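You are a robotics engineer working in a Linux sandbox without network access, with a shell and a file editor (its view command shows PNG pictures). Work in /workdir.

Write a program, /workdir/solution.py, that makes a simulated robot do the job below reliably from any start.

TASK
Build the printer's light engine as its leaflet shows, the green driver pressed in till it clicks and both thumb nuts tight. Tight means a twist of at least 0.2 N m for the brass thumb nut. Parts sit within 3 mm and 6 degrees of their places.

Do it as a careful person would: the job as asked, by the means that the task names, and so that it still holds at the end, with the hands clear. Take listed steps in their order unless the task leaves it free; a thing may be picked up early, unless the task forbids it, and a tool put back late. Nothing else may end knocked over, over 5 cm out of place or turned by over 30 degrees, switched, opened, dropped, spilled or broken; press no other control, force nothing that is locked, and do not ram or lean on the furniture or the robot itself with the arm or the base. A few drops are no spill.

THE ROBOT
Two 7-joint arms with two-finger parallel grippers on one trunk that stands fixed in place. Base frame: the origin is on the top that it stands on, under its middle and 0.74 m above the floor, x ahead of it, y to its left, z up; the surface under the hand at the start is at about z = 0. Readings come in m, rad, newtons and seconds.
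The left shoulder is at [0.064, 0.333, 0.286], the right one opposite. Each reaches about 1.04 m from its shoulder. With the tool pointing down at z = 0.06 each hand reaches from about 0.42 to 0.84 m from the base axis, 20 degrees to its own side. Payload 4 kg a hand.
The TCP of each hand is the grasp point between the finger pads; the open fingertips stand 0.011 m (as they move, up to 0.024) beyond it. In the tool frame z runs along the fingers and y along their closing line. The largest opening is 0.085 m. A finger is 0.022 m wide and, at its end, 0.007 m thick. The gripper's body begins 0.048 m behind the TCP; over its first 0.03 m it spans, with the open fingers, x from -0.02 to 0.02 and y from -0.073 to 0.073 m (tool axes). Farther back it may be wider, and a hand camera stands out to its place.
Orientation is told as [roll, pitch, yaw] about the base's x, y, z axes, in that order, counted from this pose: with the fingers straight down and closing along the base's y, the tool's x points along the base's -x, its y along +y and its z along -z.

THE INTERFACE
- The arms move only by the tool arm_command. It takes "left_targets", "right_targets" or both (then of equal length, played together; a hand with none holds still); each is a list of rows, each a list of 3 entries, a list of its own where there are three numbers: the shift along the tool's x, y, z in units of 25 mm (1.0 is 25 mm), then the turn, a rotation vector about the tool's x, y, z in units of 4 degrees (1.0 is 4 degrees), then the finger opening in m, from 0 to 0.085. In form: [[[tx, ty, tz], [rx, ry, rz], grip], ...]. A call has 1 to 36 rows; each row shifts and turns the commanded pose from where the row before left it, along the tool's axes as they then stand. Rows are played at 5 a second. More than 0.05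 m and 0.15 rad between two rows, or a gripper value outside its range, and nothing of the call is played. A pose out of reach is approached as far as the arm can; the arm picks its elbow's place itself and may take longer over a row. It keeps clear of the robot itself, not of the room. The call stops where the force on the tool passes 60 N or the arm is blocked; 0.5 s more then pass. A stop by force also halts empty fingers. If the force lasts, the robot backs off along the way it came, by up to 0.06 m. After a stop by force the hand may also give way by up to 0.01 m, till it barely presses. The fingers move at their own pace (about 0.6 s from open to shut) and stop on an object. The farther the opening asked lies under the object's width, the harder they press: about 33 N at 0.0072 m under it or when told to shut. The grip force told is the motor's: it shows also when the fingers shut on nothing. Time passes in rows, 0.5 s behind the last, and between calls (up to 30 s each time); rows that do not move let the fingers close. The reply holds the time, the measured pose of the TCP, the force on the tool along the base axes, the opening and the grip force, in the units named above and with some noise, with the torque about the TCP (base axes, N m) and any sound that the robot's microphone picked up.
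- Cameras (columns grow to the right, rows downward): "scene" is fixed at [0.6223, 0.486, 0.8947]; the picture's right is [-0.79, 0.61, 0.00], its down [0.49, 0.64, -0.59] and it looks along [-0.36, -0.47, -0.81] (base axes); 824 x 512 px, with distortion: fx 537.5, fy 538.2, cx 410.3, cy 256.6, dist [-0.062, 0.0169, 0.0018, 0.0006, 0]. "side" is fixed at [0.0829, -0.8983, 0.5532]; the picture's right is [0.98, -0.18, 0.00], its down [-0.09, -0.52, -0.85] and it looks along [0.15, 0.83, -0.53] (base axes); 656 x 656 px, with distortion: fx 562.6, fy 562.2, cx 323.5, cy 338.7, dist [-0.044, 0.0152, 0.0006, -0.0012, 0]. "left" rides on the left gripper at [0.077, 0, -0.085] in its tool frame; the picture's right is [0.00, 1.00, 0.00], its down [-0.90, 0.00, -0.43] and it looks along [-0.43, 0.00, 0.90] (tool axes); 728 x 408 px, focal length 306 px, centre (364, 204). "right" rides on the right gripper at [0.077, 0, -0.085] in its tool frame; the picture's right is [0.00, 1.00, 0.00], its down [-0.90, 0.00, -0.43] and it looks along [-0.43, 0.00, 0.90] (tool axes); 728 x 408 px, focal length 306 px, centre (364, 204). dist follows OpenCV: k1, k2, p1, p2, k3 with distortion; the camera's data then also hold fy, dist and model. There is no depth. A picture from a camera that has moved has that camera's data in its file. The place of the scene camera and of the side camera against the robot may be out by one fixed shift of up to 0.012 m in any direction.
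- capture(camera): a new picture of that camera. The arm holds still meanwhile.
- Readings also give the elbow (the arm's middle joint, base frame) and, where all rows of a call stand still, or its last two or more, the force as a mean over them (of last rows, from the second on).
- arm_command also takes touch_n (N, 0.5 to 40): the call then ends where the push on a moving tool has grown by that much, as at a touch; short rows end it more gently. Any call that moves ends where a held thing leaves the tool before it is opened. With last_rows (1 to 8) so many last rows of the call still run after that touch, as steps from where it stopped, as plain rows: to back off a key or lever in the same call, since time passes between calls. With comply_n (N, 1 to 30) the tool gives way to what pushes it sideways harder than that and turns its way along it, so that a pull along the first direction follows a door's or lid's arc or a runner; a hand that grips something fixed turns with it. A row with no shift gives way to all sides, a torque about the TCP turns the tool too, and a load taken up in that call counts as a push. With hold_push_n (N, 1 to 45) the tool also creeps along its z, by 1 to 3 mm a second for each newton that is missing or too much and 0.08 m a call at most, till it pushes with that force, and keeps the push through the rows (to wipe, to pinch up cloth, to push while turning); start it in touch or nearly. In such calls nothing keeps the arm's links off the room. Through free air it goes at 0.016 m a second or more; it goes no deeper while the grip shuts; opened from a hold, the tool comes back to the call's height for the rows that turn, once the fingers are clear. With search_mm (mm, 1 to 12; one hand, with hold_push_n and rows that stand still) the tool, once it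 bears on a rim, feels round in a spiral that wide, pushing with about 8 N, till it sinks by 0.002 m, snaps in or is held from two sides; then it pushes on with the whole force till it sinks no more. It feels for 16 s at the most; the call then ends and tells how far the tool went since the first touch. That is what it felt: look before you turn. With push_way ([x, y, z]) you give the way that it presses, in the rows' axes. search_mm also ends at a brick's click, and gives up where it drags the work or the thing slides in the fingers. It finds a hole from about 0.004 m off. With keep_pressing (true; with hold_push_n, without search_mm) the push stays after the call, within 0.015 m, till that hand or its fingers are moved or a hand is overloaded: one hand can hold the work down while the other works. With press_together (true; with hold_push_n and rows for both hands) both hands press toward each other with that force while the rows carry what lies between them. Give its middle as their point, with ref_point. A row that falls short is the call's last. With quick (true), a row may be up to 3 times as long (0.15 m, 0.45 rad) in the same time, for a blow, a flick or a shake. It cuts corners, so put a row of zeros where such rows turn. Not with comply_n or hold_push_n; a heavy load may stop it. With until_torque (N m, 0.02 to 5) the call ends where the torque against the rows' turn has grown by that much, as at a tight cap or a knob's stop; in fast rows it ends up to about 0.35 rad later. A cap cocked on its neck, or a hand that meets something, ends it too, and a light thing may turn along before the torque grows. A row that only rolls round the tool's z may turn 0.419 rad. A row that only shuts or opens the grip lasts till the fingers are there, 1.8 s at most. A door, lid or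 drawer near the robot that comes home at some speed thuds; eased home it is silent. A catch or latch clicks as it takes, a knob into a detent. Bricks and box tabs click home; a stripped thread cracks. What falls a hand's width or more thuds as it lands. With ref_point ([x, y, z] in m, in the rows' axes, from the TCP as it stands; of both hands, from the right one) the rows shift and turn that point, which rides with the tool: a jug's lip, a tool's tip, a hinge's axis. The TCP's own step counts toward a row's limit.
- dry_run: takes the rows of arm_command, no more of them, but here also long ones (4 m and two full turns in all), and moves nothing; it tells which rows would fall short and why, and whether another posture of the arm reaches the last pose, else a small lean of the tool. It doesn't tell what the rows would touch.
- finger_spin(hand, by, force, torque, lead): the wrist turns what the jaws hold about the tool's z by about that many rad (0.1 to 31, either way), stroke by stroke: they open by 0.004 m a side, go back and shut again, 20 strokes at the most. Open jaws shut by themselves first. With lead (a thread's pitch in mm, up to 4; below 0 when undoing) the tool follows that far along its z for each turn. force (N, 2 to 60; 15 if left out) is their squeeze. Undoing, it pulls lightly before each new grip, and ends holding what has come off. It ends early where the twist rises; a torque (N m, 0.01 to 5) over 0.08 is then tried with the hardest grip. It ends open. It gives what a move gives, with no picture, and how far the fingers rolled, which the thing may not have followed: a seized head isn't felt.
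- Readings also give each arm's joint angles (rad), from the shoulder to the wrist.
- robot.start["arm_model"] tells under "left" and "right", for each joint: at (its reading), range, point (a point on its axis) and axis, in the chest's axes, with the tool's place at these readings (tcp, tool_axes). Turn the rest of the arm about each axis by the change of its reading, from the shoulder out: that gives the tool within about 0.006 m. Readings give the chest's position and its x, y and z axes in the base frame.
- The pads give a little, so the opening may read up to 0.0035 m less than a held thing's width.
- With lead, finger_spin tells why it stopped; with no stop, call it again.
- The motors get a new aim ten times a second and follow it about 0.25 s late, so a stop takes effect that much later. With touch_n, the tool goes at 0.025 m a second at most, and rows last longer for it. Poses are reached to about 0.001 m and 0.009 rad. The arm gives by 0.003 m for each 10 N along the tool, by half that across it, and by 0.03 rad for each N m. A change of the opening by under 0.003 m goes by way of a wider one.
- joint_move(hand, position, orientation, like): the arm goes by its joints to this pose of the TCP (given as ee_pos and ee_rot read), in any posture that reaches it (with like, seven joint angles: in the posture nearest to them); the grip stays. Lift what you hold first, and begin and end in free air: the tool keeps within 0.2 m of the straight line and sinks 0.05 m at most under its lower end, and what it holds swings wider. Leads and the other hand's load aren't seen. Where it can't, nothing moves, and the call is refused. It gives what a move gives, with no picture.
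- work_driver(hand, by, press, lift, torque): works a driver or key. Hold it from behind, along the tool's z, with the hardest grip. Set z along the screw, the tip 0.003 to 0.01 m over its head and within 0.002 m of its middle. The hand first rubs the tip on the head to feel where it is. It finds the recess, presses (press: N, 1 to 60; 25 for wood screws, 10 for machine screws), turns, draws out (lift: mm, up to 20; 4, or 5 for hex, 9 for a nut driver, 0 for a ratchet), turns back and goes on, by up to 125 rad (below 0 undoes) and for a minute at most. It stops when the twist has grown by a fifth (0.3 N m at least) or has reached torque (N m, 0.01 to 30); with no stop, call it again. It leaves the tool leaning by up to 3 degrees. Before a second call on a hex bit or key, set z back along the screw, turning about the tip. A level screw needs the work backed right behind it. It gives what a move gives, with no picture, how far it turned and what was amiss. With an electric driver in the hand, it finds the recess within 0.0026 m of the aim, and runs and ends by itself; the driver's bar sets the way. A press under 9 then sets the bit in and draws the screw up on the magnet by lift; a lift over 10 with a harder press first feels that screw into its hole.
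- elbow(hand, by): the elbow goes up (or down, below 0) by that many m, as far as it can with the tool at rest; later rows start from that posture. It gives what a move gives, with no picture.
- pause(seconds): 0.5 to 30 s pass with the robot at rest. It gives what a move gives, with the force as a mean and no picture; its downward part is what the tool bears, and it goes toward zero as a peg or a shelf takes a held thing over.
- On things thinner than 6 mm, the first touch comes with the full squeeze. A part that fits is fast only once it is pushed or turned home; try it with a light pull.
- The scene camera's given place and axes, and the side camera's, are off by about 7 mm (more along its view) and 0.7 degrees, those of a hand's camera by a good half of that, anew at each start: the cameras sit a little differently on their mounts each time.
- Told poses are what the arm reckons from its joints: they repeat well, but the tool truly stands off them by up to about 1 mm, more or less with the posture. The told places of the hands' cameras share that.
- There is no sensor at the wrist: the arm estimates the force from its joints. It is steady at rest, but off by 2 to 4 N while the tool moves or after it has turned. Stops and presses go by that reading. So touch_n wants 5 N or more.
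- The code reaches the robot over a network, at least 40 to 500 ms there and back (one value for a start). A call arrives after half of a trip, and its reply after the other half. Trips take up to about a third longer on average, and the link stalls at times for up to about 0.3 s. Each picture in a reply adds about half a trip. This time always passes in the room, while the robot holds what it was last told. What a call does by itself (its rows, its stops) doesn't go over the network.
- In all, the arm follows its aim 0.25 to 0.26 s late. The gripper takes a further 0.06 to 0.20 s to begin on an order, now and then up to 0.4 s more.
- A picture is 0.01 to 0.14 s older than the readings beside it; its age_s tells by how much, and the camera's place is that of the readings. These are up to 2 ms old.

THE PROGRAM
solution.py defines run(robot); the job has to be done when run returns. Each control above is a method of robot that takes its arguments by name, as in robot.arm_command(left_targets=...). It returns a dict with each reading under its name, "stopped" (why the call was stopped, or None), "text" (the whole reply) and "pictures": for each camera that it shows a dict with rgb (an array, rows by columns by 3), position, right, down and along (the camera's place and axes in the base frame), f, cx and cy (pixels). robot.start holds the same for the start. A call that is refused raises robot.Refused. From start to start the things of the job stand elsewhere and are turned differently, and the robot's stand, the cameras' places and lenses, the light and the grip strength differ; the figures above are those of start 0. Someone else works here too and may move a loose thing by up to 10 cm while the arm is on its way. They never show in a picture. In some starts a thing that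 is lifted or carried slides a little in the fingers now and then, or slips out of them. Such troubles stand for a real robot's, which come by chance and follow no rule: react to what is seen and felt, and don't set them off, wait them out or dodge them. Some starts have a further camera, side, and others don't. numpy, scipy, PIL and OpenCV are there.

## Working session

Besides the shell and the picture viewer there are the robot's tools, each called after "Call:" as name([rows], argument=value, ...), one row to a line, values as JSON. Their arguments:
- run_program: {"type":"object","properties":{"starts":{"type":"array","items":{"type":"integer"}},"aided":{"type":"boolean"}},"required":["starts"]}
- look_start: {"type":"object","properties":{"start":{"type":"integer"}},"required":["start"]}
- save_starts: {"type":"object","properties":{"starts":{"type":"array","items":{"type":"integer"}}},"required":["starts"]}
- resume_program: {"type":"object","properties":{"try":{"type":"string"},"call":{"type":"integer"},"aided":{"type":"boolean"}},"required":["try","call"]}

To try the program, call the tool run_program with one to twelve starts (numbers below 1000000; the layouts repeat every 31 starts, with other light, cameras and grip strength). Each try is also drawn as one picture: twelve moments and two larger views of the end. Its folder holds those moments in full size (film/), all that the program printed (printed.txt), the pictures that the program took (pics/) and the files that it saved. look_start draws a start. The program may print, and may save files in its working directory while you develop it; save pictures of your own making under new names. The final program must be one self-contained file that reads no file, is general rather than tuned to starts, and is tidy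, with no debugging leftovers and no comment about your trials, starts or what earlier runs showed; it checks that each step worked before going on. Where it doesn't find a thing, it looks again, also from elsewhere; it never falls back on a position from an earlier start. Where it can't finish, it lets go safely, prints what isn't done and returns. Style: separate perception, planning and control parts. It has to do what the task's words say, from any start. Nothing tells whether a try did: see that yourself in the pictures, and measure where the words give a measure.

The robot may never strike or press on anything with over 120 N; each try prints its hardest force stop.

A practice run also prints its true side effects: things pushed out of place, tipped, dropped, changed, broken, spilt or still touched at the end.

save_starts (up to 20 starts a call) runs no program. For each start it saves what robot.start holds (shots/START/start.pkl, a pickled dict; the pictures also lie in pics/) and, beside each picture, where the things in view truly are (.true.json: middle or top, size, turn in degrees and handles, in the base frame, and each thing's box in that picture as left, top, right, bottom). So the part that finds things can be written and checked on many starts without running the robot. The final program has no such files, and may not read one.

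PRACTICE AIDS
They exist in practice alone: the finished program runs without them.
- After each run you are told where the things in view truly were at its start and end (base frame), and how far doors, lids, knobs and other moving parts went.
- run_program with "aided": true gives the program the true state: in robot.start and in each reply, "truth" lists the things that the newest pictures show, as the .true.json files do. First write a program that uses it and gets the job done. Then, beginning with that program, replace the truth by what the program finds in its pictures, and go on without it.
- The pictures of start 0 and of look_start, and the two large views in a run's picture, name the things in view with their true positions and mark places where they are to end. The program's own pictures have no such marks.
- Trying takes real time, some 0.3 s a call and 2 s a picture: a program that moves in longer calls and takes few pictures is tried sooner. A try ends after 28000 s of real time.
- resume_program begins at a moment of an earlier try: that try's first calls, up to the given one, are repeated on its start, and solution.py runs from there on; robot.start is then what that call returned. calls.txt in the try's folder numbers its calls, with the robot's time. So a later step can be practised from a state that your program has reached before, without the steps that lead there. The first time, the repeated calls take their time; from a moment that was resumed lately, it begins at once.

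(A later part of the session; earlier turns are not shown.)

```bash
cd /workdir && cat dev/core0.py dev/load0.py dev/base0.py dev/layouts.py dev/sheet.py
```

```text
exec(open('/workdir/src/00_head.py').read());exec(open('/workdir/src/10_shape.py').read())
np.set_printoptions(precision=3,suppress=True,linewidth=200)
def fingertip(w): return np.sqrt(0.0575**2-(w/2-0.0057)**2)-0.033
def fingers(w):
    s=Shape();t=fingertip(w)/MM;h=w/2/MM
    for k in(-1,1):
        s.solid(0,k*(h+3.7),t-37.5,t,22,7.4).solid(0,k*(h+11),t-45,t-3,15,9)
        s.solid(0,k*(h+9),t-70,t-36,30,18).solid(0,k*(h+28),t-70,t-42,30,30)
    return s.solid(0,0,-80,-36,40,146)
a=np.radians(25.47)
MOUNT=np.array([[0,-np.cos(a),-np.sin(a),.077],[1,0,0,0],[0,-np.sin(a),np.cos(a),-.085],[0,0,0,1]])
class View:
    def __init__(s,pic,off,w=0.0852):
        s.rgb=pic['rgb'];s.img=cv2.GaussianBlur(pic['rgb'].astype(np.float32),(0,0),0.6)
        s.f=pic['f'];s.c=np.array([pic['cx'],pic['cy']])-0.5
        T=np.eye(4);T[:3,:3]=Rotation.from_matrix(np.array([pic['right'],pic['down'],pic['along']]).T).as_matrix();T[:3,3]=pic['position']-np.array(off)
        s.told=T;s.tool=T@inverse(MOUNT);s.fingers=fingers(w)
    def px(s,c):return c[...,:2]/np.maximum(c[...,2:],1e-3)*s.f+s.c
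def visible(v,shape,M,block):
    eye=inverse(M)[:3,3]
    P,T=shape.edges(eye)
    ok=~shape.hides(P,eye,-0.15*MM)
    C=apply(M,P);uv=v.px(C)
    ok&=(C[:,2]>0.02)&(uv[:,0]>4)&(uv[:,0]<723)&(uv[:,1]>4)&(uv[:,1]<403)
    for sh,Mb,m in block:
        I=inverse(Mb);ok&=~sh.hides(apply(I,C),I[:3,3],m)
    return P,T,ok
def measure(v,uv,tan,reach):
    n=np.c_[-tan[:,1],tan[:,0]]
    st=np.arange(-reach-1,reach+1.01,0.5)
    prof=0
    for k in(-1,0,1):
        g=(uv[:,None]+st[None,:,None]*n[:,None]+k*tan[:,None]).astype(np.float32)
        prof=prof+cv2.remap(v.img,g[...,0],g[...,1],cv2.INTER_LINEAR,borderMode=cv2.BORDER_REPLICATE)/3
    g=np.sqrt(((prof[:,2:]-prof[:,:-2])**2).mean(2));st=st[1:-1]
    pk=(g[:,1:-1]>=g[:,:-2])&(g[:,1:-1]>g[:,2:])
    sc=pk*g[:,1:-1]/(g[:,1:-1]+8)*np.exp(-0.5*(st[1:-1]/(0.7*reach))**2)
    i=sc.argmax(1)+1;r=np.arange(len(i))
    a,b,c=g[r,i-1],g[r,i],g[r,i+1]
    d=st[i]+0.5*0.5*(a-c)/np.minimum(a-2*b+c,-1e-6)
    w=np.where(sc.max(1)>0,np.clip((b-1.5)/6,0,1),0)
    return n,np.where(w>0,d,0),w
def solve(build,sigma,reaches,x=None):
    """build(x)-> list of (view,shape,M,block)"""
    sigma=np.array(sigma);x=np.zeros(len(sigma)) if x is None else x
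    for reach in reaches:
        base=build(x);obs=[]
        for v,sh,M,bl in base:
            P,T,ok=visible(v,sh,M,bl)
            uv=v.px(apply(M,P));t=v.px(apply(M,P+T*1e-4))-uv
            n,d,w=measure(v,uv,unit(t),reach)
            w=w*ok*np.clip(np.linalg.norm(t,axis=1)*10*sh.spacing/3,0,1)
            obs.append((uv,n,d,w))
        J=[]
        for k in range(len(x)):
            e=x.copy();e[k]+=sigma[k]*1e-5;col=[]
            for (v,sh,M,bl),(uv,n,d,w) in zip(build(e),obs):
                P,_=sh.edges(inverse(M)[:3,3])
                if len(P)!=len(uv):col.append(np.zeros(len(uv)));continue
                col.append(((v.px(apply(M,P))-uv)*n).sum(1)*1e5)
            J.append(np.concatenate(col))
        J=np.array(J).T;d=np.concatenate([o[2] for o in obs]);w0=np.concatenate([o[3] for o in obs])
        J[w0==0]=0
        dx=np.zeros(len(x))
        for it in range(5):
            r=d-J@dx;w=w0/(1+(r/(0.25*reach))**2)**2/0.5**2
            H=J.T@(J*w[:,None])+np.eye(len(x))
            dx=np.linalg.solve(H,J.T@(w*d)-x/sigma)
        x=x+dx*sigma
    print('rms',np.sqrt((w*r*r).sum()/w.sum()),'n',(w0>0).sum(),'inl',((w0>0)&(abs(r)<0.7)).sum())
    return x,np.sqrt(np.diag(np.linalg.inv(H)))*sigma
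def draw(sights,sc=3,crop=True):
    v=sights[0][0]
    im=cv2.resize((255*(v.rgb[...,::-1]/255.)**.65).astype(np.uint8),None,fx=sc,fy=sc,interpolation=cv2.INTER_CUBIC);al=[]
    for v,sh,M,bl in sights:
        P,T,ok=visible(v,sh,M,bl);uv=(v.px(apply(M,P[ok]))+.5)*sc-.5;al.append(uv)
        for p in uv:cv2.circle(im,tuple(np.round(p*16).astype(int)),12,(0,0,255),-1,cv2.LINE_AA,4)
    al=np.vstack(al)
    if crop and len(al):
        lo=np.maximum(al.min(0)-25,0).astype(int);hi=(al.max(0)+25).astype(int);im=im[lo[1]:hi[1],lo[0]:hi[0]]
    return im
def pack(ims,name,W=1900):
    x=y=h=0;pos=[]
    for i in ims:
        if x+i.shape[1]>W and x:x=0;y+=h;h=0
        pos.append((x,y));x+=i.shape[1]+3;h=max(h,i.shape[0]+3)
    S=np.zeros((y+h,max(p[0]+i.shape[1] for p,i in zip(pos,ims)),3),np.uint8)
    for (x,y),i in zip(pos,ims):S[y:y+i.shape[0],x:x+i.shape[1]]=i
    cv2.imwrite(f'/workdir/v/{name}.png',S)
import pickle,re,numpy as np
from scipy.spatial.transform import Rotation as Ro
np.set_printoptions(precision=4,suppress=True,linewidth=200)
D=np.diag([-1.,1,-1])
def load(run):
    reads=[]
    for l in open(f'/workdir/runs/{run}/printed.txt'):
        if ' go ' in l:
            g=re.findall(r'\[([^\]]*)\]',l)
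            f=lambda s:np.array([float(x) for x in s.replace(',',' ').split()])
            reads.append((l.split()[0],f(g[1]),f(g[2]),f(g[4])))
    out=[]
    for r in pickle.load(open(f'/workdir/runs/{run}/shots.pkl','rb')):
        h=list(r['pictures'])[0];p=r['pictures'][h]
        b=min((x for x in reads if x[0]==h),key=lambda x:np.linalg.norm(x[1]+Ro.from_euler('xyz',x[2]).as_matrix()@D@[.077,0,-.085]-p['position']))
        out.append((h,b[1],Ro.from_euler('xyz',b[2]).as_matrix()@D,b[3],p))
    return out
def fk(m,q,chest):
    R=np.eye(3);t=np.zeros(3)
    for a,p,d in zip(np.array(m['axis']),np.array(m['point']),np.array(q)-m['at']):
        r=Ro.from_rotvec(a/np.linalg.norm(a)*d).as_matrix()
        t=t+R@(p-r@p);R=R@r
    return R@m['tcp']+t+chest,R@np.array(m['tool_axes']).T
if __name__=='__main__':
    S=load('003_start0')+load('004_start0')
    st=pickle.load(open('/workdir/shots/0/start.pkl','rb'))
    for h,p,R,q,pic in S:
        C=np.array([pic['right'],pic['down'],pic['along']]).T
        M=R.T@C
        pf,Rf=fk(st['arm_model'][h],q,st['chest position'])
        Mn=np.array([[0,1,0],[-.9028,0,-.43],[-.43,0,.9028]]).T
        print(h,1000*R.T@(pic['position']-p),1000*(pic['position']-p-C@Mn.T@[.077,0,-.085]),1000*Ro.from_matrix(M@Mn.T).as_rotvec().round(4),'fk',(1000*(pf-p)).round(1),1000*Ro.from_matrix(Rf@R.T).as_rotvec().round(4))
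import numpy as np, time, pickle, os
from scipy.spatial.transform import Rotation as Ro
np.set_printoptions(precision=4,suppress=True,linewidth=200)
D=np.diag([-1.,1,-1])
def rot(roll=0,pitch=0,yaw=0): return Ro.from_euler('xyz',np.radians([roll,pitch,yaw])).as_matrix()@D
class Hand:
    def __init__(s,robot,n):
        s.r=robot;s.n=n;s.last=robot.start;s.grip=0.085;s.sync()
    def sync(s):
        s.p=np.array(s.last[s.n+'_ee_pos']);s.R=Ro.from_euler('xyz',s.last[s.n+'_ee_rot']).as_matrix()@D
    def rows(s,p,R,step=0.04,turn=0.14,grip=None):
        g=s.grip if grip is None else grip
        rv=Ro.from_matrix(s.R.T@R).as_rotvec();d=np.array(p)-s.p
        n=max(1,int(np.ceil(max(np.linalg.norm(d)/step,np.linalg.norm(rv)/turn))))
        out=[];Rc=s.R.copy()
        for i in range(n):
            out.append([list(Rc.T@d/n/0.025),list(np.degrees(rv/n)/4),g]);Rc=Rc@Ro.from_rotvec(rv/n).as_matrix()
        return out
    def go(s,p,R=None,step=0.04,grip=None,**kw):
        R=s.R if R is None else R
        if grip is not None:s.grip=grip
        rows=s.rows(p,R,step)
        for i in range(0,len(rows),36):
            t=time.time()
            s.last=s.r.arm_command(**{s.n+'_targets':rows[i:i+36]},**kw)
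            if s.last['stopped']:break
        s.sync()
        print(s.n,'go',np.array(p),'->',s.p,s.last[s.n+'_ee_rot'],s.last['stopped'],list(s.last['pictures']),s.last['time_s'],s.last[s.n+'_joint angles'],s.last[s.n+'_ft_force'],s.last[s.n+'_grip_width'])
        return s.last
import json,glob,pickle,numpy as np,cv2
def things(s):
    out=[]
    for f in glob.glob(f'/workdir/shots/{s}/pics/*.true.json'):
        for t in json.load(open(f))['things']:
            if not any(o['name']==t['name'] and o['centre']==t['centre'] for o in out): out.append(t)
    return out
if __name__=='__main__':
    allt={}
    tiles=[]
    for s in range(20):
        T=things(s)
        d=pickle.load(open(f'/workdir/shots/{s}/start.pkl','rb'))
        hs=[t for t in T if t['name']=='heat sink']
        print(s,len(T),hs[0]['centre'],hs[0]['yaw'],hs[0]['size'],d['left_ee_pos'],d['right_ee_pos'],list(d['pictures']),d['pictures']['left']['f'],d['pictures']['right']['f'],d['arm_model']['left']['point'][0],d['arm_model']['right']['point'][0],d['chest position'])
        im=np.full((300,480,3),255,np.uint8)
        P=lambda x,y:(int(240-y*330),int(270-x*330))
        for t in T:
            allt.setdefault(t['name'],[]).append(t['centre']+t['size']+[t['tilt']])
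            c=t['centre'];a=np.radians(t['yaw']);u=np.array([np.cos(a),np.sin(a)]);v=np.array([-u[1],u[0]])
            pts=[P(*(np.array(c[:2])+i*u*t['size'][0]/2+j*v*t['size'][1]/2)) for i,j in((1,1),(1,-1),(-1,-1),(-1,1))]
            col={'heat sink':(150,150,150),'lamp bar':(0,0,255),'lens holder':(0,0,0),'domed lens':(255,0,200),'cooling fan':(255,100,0),'light hood':(80,80,80),'driver module':(0,160,0),'brass thumb nut':(0,180,255)}.get(t['name'],(0,255,255))
            cv2.fillPoly(im,[np.array(pts)],col)
        for x,y in((.06,.33),(.06,-.33),(0,0)): cv2.circle(im,P(x,y),15,(0,0,0),1)
        cv2.putText(im,str(s),(5,20),0,.7,(0,0,0),2);cv2.rectangle(im,(0,0),(479,299),(0,0,0),1)
        tiles.append(im)
    cv2.imwrite('/workdir/v/lay.png',np.vstack([np.hstack(tiles[i*4:i*4+4]) for i in range(5)]))
    for k,v in allt.items(): print(k,len(v),np.min(v,0),np.max(v,0))
import sys,cv2,numpy as np,glob
# sheet.py out cols scale [-r] files...
out=sys.argv[1];cols=int(sys.argv[2]);sc=float(sys.argv[3]);fs=sys.argv[4:]
r=False
if fs[0]=='-r': r=True;fs=fs[1:]
ims=[]
for f in fs:
    i=cv2.imread(f)
    if r:i=i[::-1,::-1].copy()
    i=cv2.resize(i,None,fx=sc,fy=sc,interpolation=cv2.INTER_CUBIC if sc>=1 else cv2.INTER_AREA)
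    cv2.putText(i,f.split('/')[-1][:-4],(4,16),0,.5,(0,255,255),1);ims.append(i)
H=max(i.shape[0] for i in ims);W=max(i.shape[1] for i in ims)
rows=(len(ims)+cols-1)//cols
S=np.zeros((rows*H,cols*W,3),np.uint8)
for k,i in enumerate(ims):S[k//cols*H:k//cols*H+i.shape[0],k%cols*W:k%cols*W+i.shape[1]]=i
cv2.imwrite('/workdir/v/'+out+'.png',S)
```

View /workdir/start0/pics/000_scene.png

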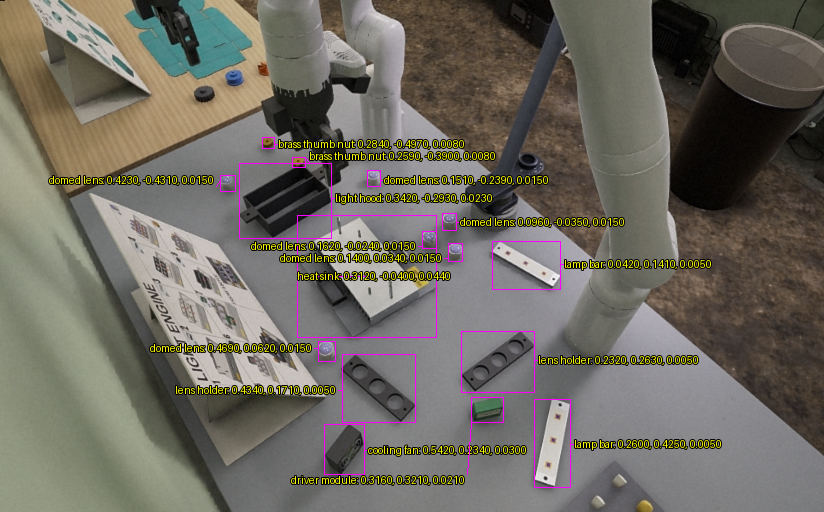

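View /workdir/v/lay.png

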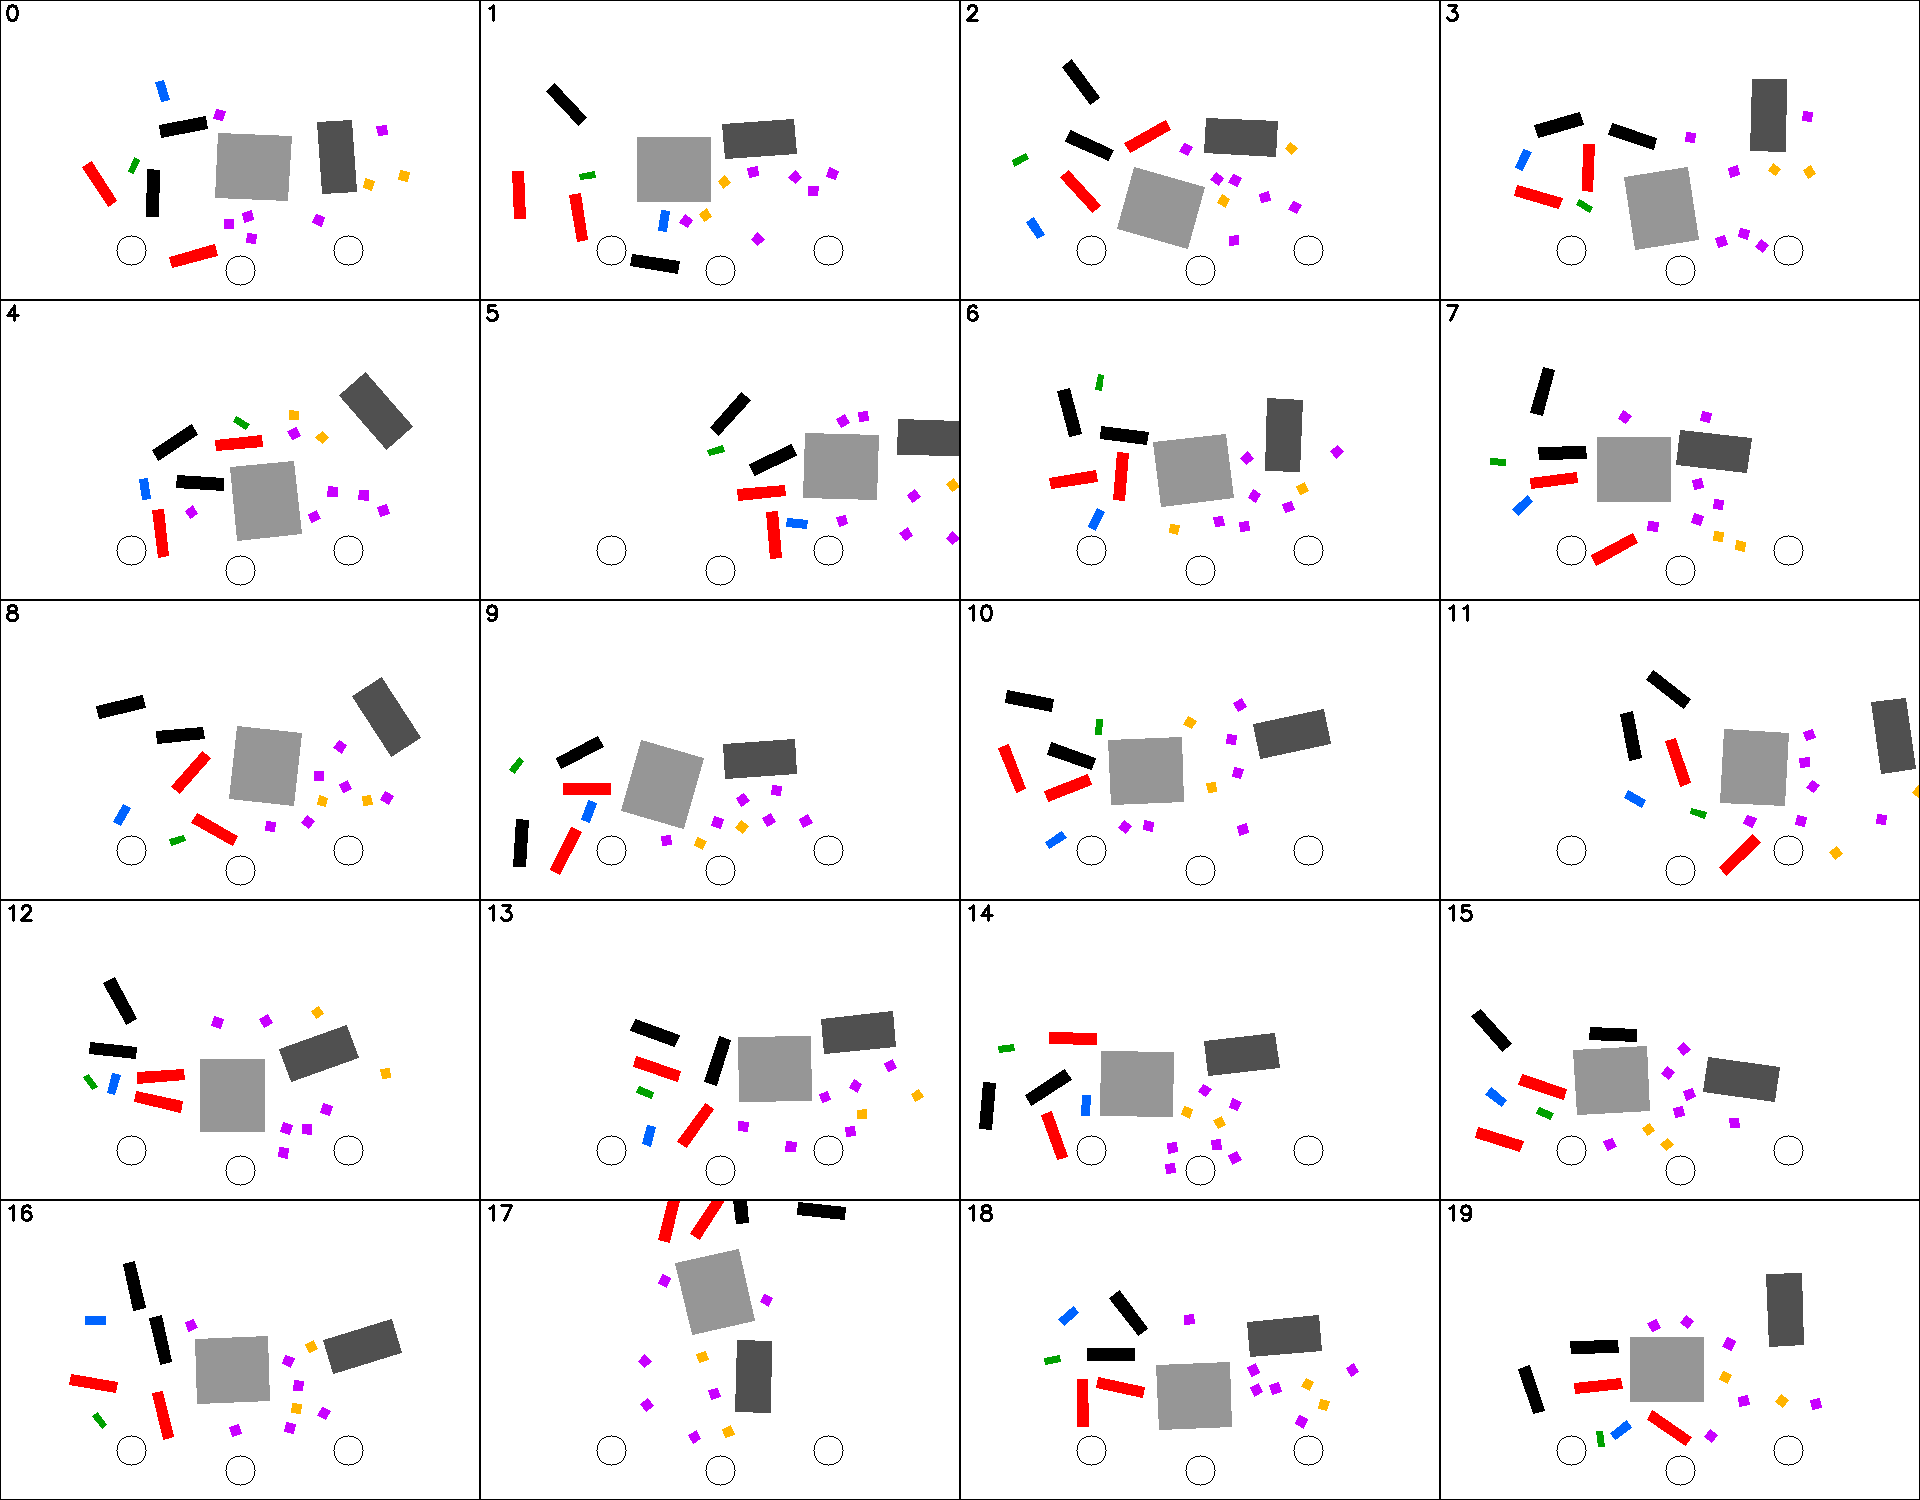

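```bash
cd /workdir && cat dev/dims.py dev/dims2.py; cat solution.py | head -80; ls runs/003_start0 runs/003_start0/pics runs/004_start0/pics; cat start0/pics/000_scene.true.json 2>/dev/null | head -c 1500; ls shots/0/pics
```

```text
from core0 import *
from load0 import load
import pickle
OFF=[.00035,.00125,.00015]
S=load('003_start0')[7:]
V=[View(s[4],OFF) for s in S]
V.append(View(pickle.load(open('../shots/0/start.pkl','rb'))['pictures']['left'],OFF))
V.append(View(pickle.load(open('../runs/006_start0/shots.pkl','rb'))[0][1]['pictures']['left'],OFF))
d0=dict(bz=6.01,tl=215.1,tw=109.6,tz=34.4,bl=220.1,bw=194,pd=5,sd=6,wl=53.2,ww=25.2,wz=18,wiz=16,wil=47,wiw=19.1,ky=79.6,kl=68,kw=32.8,kz=17.4,kiz=16,kil=61.7,kiw=26.5,ll=50.4,lw=24.2)
def sink(d):
    d=dict(d,px=64,py=28,sx=94,wy=-78,lx=-68,ly=-78)
    s=Shape()
    s.solid(0,0,0,d['bz'],d['bl'],d['bw']).rectangle(0,0,d['bz'],d['bl'],d['bw'])
    s.solid(0,0,0,d['tz'],d['tl'],d['tw']).rectangle(0,0,d['tz'],d['tl'],d['tw'])
    for i in(-1,1):
        for j in(-1,1):s.cylinder(i*d['px'],j*d['py'],34,53,d['pd'])
        s.cylinder(i*d['sx'],0,34,88,d['sd'])
    s.walls(0,d['wy'],6,d['wz'],d['wl'],d['ww'],1.5).rectangle(0,d['wy'],d['wiz'],d['wil'],d['wiw'])
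    s.walls(0,d['ky'],6,d['kz'],d['kl'],d['kw'],1.5).rectangle(0,d['ky'],d['kiz'],d['kil'],d['kiw'])
    s.rectangle(d['lx'],d['ly'],d['bz']+.2,d['ll'],d['lw'])
    return s
import copy
n=len(V)
def build(x):
    sh=sink({k:v+x[13+3*n+i] for i,(k,v) in enumerate(d0.items())})
    E=twist(x[:3],x[3:6]);B=pose(.312+x[6],-.0405+x[7],x[8],-93*DEG+x[9]);out=[]
    for i,v in enumerate(V):
        v=copy.copy(v);v.f+=x[10];v.c=v.c+x[11:13]
        out.append((v,sh,inverse(twist(x[13+3*i:][:3])@v.told@E)@B,[(v.fingers,inverse(MOUNT@E),0.002)]))
    return out
for fs,ps in((1e-3,4e-4),):
    sig=[.004]*3+[.007]*3+[.002,.002,.00001,.02]+[fs]*3+[ps]*3*n+[2]*len(d0)
    x=np.zeros(len(sig));x[:8]=np.array([1.4835,1.4983,-0.0779,4.9308,-1.1986,-1.5449,-0.4691,-0.1826])/1000
    x,sd=solve(build,sig,[2,2,1.5,1.5],x)
    print(x[:10]*1000,x[10:13],sd[10:13]);print((x[13:13+3*n].reshape(-1,3).T*1000).round(2))
    for i,(k,v) in enumerate(d0.items()):print(k,round(v+x[13+3*n+i],2),end='; ')
    print()
from core0 import *
from load0 import load
import pickle,sys
OFF=[.00035,.00125,.00015]
S=load('004_start0')
V=[View(s[4],OFF) for s in S]
EL=twist(np.array([1.34,1.53,1.23])*MM,np.array([6.3,-.8,-.63])*MM)
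def run(name,mk,d0,idx,P,free_mount=False,E0=EL,reaches=[5,4,3,3,2,2,1.5],show=(0,1),ds=2):
    n=len(idx)
    def build(x):
        sh=mk({k:v+x[10+3*n+i] for i,(k,v) in enumerate(d0.items())})
        E=E0@twist(x[:3],x[3:6]);B=pose(P[0]+x[6],P[1]+x[7],x[8],P[2]*DEG+x[9])
        return [(V[j],sh,inverse(twist(x[10+3*i:][:3])@V[j].told@E)@B,[(V[j].fingers,inverse(MOUNT@E),0.002)]) for i,j in enumerate(idx)]
    sig=([.004]*3+[.007]*3 if free_mount else [1e-6]*6)+[.002,.002,.0002,.02]+[3e-4]*3*n+[ds]*len(d0)
    s1=np.array(sig);s1[-len(d0):]=0.01
    x,sd=solve(build,s1,reaches)
    x,sd=solve(build,sig,[3,2,2,1.5,1.5],x)
    print(name,x[:10]*1000)
    for i,(k,v) in enumerate(d0.items()):print(k,round(v+x[10+3*n+i],2),round(sd[10+3*n+i],2),end='; ')
    print();B=build(x)
    return [draw([B[i]],3) for i in show],E0@twist(x[:3],x[3:6])
def bar(d):
    s=Shape(2).box(0,0,0,d['h'],d['l'],d['w']).rectangle(0,0,d['h'],d['il'],d['iw'])
    for i in(-1,1):s.circle(i*d['hx'],0,d['h'],d['hd'])
    for i in(-1,0,1):s.rectangle(i*d['lx'],0,d['lz'],d['ls'],d['ls'])
    return s
def holder(d):
    s=Shape(2).box(0,0,0,d['h'],d['l'],d['w'])
    for i in(-1,1):s.circle(i*d['hx'],0,d['h'],d['hd'])
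    for i in(-1,0,1):s.circle(i*d['lx'],0,d['h'],d['ld'])
    return s
box=lambda d:Shape(2).box(0,0,0,d['h'],d['l'],d['w'])
def hood(d):
    s=Shape(3).walls(0,0,0,d['h'],d['l'],d['w'],d['t']).solid(0,0,0,d['mh'],d['l']-1,d['mt'])
    s.rectangle(0,0,d['h'],d['l']-2*d['t'],d['w']-2*d['t']).rectangle(0,0,0,d['l']-2*d['t'],d['w']-2*d['t'])
    for i in(-1,1):
        for z in(d['mb'],d['mh']):s.line((-70,i*d['mt']/2,z),(70,i*d['mt']/2,z))
        s.box(i*(d['L']+d['l'])/4,0,d['tb'],d['tt'],(d['L']-d['l'])/2,d['tw']).circle(i*d['hx'],0,d['tt'],d['hd'])
    return s
def lens(d): return Shape(1.5).cylinder(0,0,0,d['h'],d['d']).circle(0,0,0,d['d']).circle(0,0,d['h'],d['d']).circle(0,0,d['h'],d['id']).cylinder(0,0,d['h'],27,19).cylinder(0,0,d['h'],25.5,23).cylinder(0,0,d['h'],28.5,11)
def nut(d): return Shape(1.5).cylinder(0,0,0,d['h'],d['d']).circle(0,0,0,d['d']).circle(0,0,d['h'],d['d']).circle(0,0,d['h'],d['id'])

ims=[]
ims+=run('bar',bar,dict(h=8.5,l=142.3,w=32.3,il=117.3,iw=28.3,hx=64,hd=6,lx=42,lz=9,ls=10.3),[1,2,3,5,6],(.26,.425,33),show=())[0]
ims+=run('holder',holder,dict(h=10.1,l=142.3,w=36.3,hx=64,hd=6,lx=42,ld=28.7),[7,8,9,11],(.434,.171,-79),show=())[0]
i,ER=run('hood',lambda d:hood(dict(d,L=216)),dict(h=45.1,l=151.5,w=103.5,t=3,mt=3,mh=45.1,mb=0,tb=35,tt=41.2,tw=30.2,hx=94,hd=7.5),[12,13,14,15],(.342,-.293,-176),True,twist([-.0028,.0,-.004],[-.002,.001,-.005]),[6,5,4,3,3,2,2,1.5],show=(0,1,3));ims+=i
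print(ER)
ims+=run('nut',nut,dict(h=12,d=26.5,id=6),[16,17],(.284,-.497,0),E0=ER)[0]
ims+=run('nut',nut,dict(h=12,d=26.5,id=6),[12,15,17],(.259,-.390,0),E0=ER,show=(1,2))[0]
ims+=run('lens',lens,dict(h=22,d=28,id=25),[7,8],(.469,.062,0))[0]
ims+=run('lens',lens,dict(h=23,d=28,id=25),[13,15,18],(.423,-.431,0),E0=ER,show=(1,2))[0]
V+=[View(s[4],OFF) for s in load('003_start0')]
ims+=run('lens',lens,dict(h=23,d=28,id=25),[7,8,21+5,21+9,21+11],(.4688,.0615,0),show=(2,4),reaches=[3,2,2])[0]
pack(ims,'a')
import numpy as np, time, pickle, os
from scipy.spatial.transform import Rotation as Ro
np.set_printoptions(precision=4,suppress=True,linewidth=200)
D=np.diag([-1.,1,-1])
def rot(roll=0,pitch=0,yaw=0): return Ro.from_euler('xyz',np.radians([roll,pitch,yaw])).as_matrix()@D
class Hand:
    def __init__(s,robot,n):
        s.r=robot;s.n=n;s.last=robot.start;s.grip=0.085;s.sync()
    def sync(s):
        s.p=np.array(s.last[s.n+'_ee_pos']);s.R=Ro.from_euler('xyz',s.last[s.n+'_ee_rot']).as_matrix()@D
    def rows(s,p,R,step=0.04,turn=0.14,grip=None):
        g=s.grip if grip is None else grip
        rv=Ro.from_matrix(s.R.T@R).as_rotvec();d=np.array(p)-s.p
        n=max(1,int(np.ceil(max(np.linalg.norm(d)/step,np.linalg.norm(rv)/turn))))
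        out=[];Rc=s.R.copy()
        for i in range(n):
            out.append([list(Rc.T@d/n/0.025),list(np.degrees(rv/n)/4),g]);Rc=Rc@Ro.from_rotvec(rv/n).as_matrix()
        return out
    def go(s,p,R=None,step=0.04,grip=None,**kw):
        R=s.R if R is None else R
        if grip is not None:s.grip=grip
        rows=s.rows(p,R,step)
        for i in range(0,len(rows),36):
            t=time.time()
            s.last=s.r.arm_command(**{s.n+'_targets':rows[i:i+36]},**kw)
            if s.last['stopped']:break
        s.sync()
        print(s.n,'go',np.array(p),'->',s.p,s.last[s.n+'_ee_rot'],s.last['stopped'],list(s.last['pictures']),s.last['time_s'],s.last[s.n+'_joint angles'],s.last[s.n+'_ft_force'],s.last[s.n+'_grip_width'])
        return s.last
def run(robot):
    L=Hand(robot,'left')
    log=[]
    T0=time.time()
    def show(tag,r):
        print(tag,round(time.time()-T0,1),r['time_s'],r['left_ee_pos'],r['left_ee_rot'],r['left_joint angles'],r['left_elbow'],r['left_ft_force'],r['left_grip_width'],r['stopped'])
    def cmd(tag,rows,**k):
        r=robot.arm_command(left_targets=rows,**k);show(tag,r);return r
    Z=lambda t=(0,0,0),w=(0,0,0),g=0.085:[[x/25 for x in t],[x/4 for x in w],g]
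    show('start',robot.start);print(time.time())
    r=robot.joint_move(hand='left',position=[0.3,0.1,0.25],orientation=[0,0,2.0],like=[0.76,0.2,0,1.8,0,1.1,0.3]);show('jm',r);print(r['text'])
    cmd('zero',[Z()])
    cmd('down',[Z((0,0,25))]*4)
    cmd('rz',[Z(w=(0,0,20))]*5)
    cmd('rz',[Z(w=(0,0,20))]*2)
    r=robot.elbow(hand='left',by=0.2);show('elbow',r);print(r['text'])
    cmd('zero',[Z()]*5)
    cmd('up',[Z((0,0,-25))]*4)
    print(robot.dry_run(left_targets=[Z(w=(0,0,90))])['text'],time.time()-T0)
    print(robot.dry_run(left_targets=[Z((200,0,0))]*5)['text'],time.time()-T0)
    print(robot.dry_run(left_targets=[Z((0,200,0))]*5)['text'],time.time()-T0)
    try:show('jm',robot.joint_move(hand='left',position=[0.03,0.0,0.1],orientation=[0,0,2.0]))
    except robot.Refused as e:print(e,time.time()-T0)
    r=robot.joint_move(hand='left',position=[0.3,0.1,0.2],orientation=[0,0,-1.0],like=[0.76,0.2,0,1.8,0,1.1,-2.9]);show('jm',r)
    shots=[]
    for g in(0.085,0.06,0.045,0.03,0.015,0.0):
        r=cmd('grip',[Z(g=g)])
        shots.append((r,robot.capture(camera='left'),robot.capture(camera='scene')));print(time.time()-T0)
    cmd('quick',[Z((0,50,0))]*3,quick=True)
    pickle.dump(shots,open('shots.pkl','wb'))
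runs/003_start0:
calls.txt
film
film.png
pics
printed.txt
shots.pkl
solution.py

runs/003_start0/pics:
000_left.json
000_left.png
000_right.json
000_right.png
000_scene.json
000_scene.png
000_side.json
000_side.png
002_left.json
002_left.png
004_left.json
004_left.png
007_left.json
007_left.png
009_left.json
009_left.png
012_left.json
012_left.png
014_left.json
014_left.png
017_left.json
017_left.png
020_left.json
020_left.png
023_left.json
023_left.png
025_left.json
025_left.png
028_left.json
028_left.png
032_left.json
032_left.png
034_left.json
034_left.png
037_left.json
037_left.png
039_left.json
039_left.png

runs/004_start0/pics:
000_left.json
000_left.png
000_right.json
000_right.png
000_scene.json
000_scene.png
000_side.json
000_side.png
003_left.json
003_left.png
009_left.json
009_left.png
011_left.json
011_left.png
014_left.json
014_left.png
016_left.json
016_left.png
019_left.json
019_left.png
021_left.json
021_left.png
025_left.json
025_left.png
028_left.json
028_left.png
030_left.json
030_left.png
033_left.json
033_left.png
035_left.json
035_left.png
041_right.json
041_right.png
043_right.json
043_right.png
046_right.json
046_right.png
048_right.json
048_right.png
052_right.json
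052_right.png
054_right.json
054_right.png
058_right.json
058_right.png
062_right.json
062_right.png
064_right.json
064_right.png
000_left.json
000_left.png
000_left.true.json
000_right.json
000_right.png
000_right.true.json
000_scene.json
000_scene.png
000_scene.true.json
000_side.json
000_side.png
000_side.true.json
```

```bash
cd /workdir && python3 dev/sheet.py a 3 0.85 runs/003_start0/pics/0{20,23,25,28,32,39}_left.png runs/004_start0/pics/0{09,19,25}_left.png runs/004_start0/pics/0{41,46,54}_right.png; python3 dev/sheet.py b 4 0.65 shots/{1,2,3,4,5,6,7,8,9,10}/pics/000_{left,right}.png
```

```text
(no output)
```

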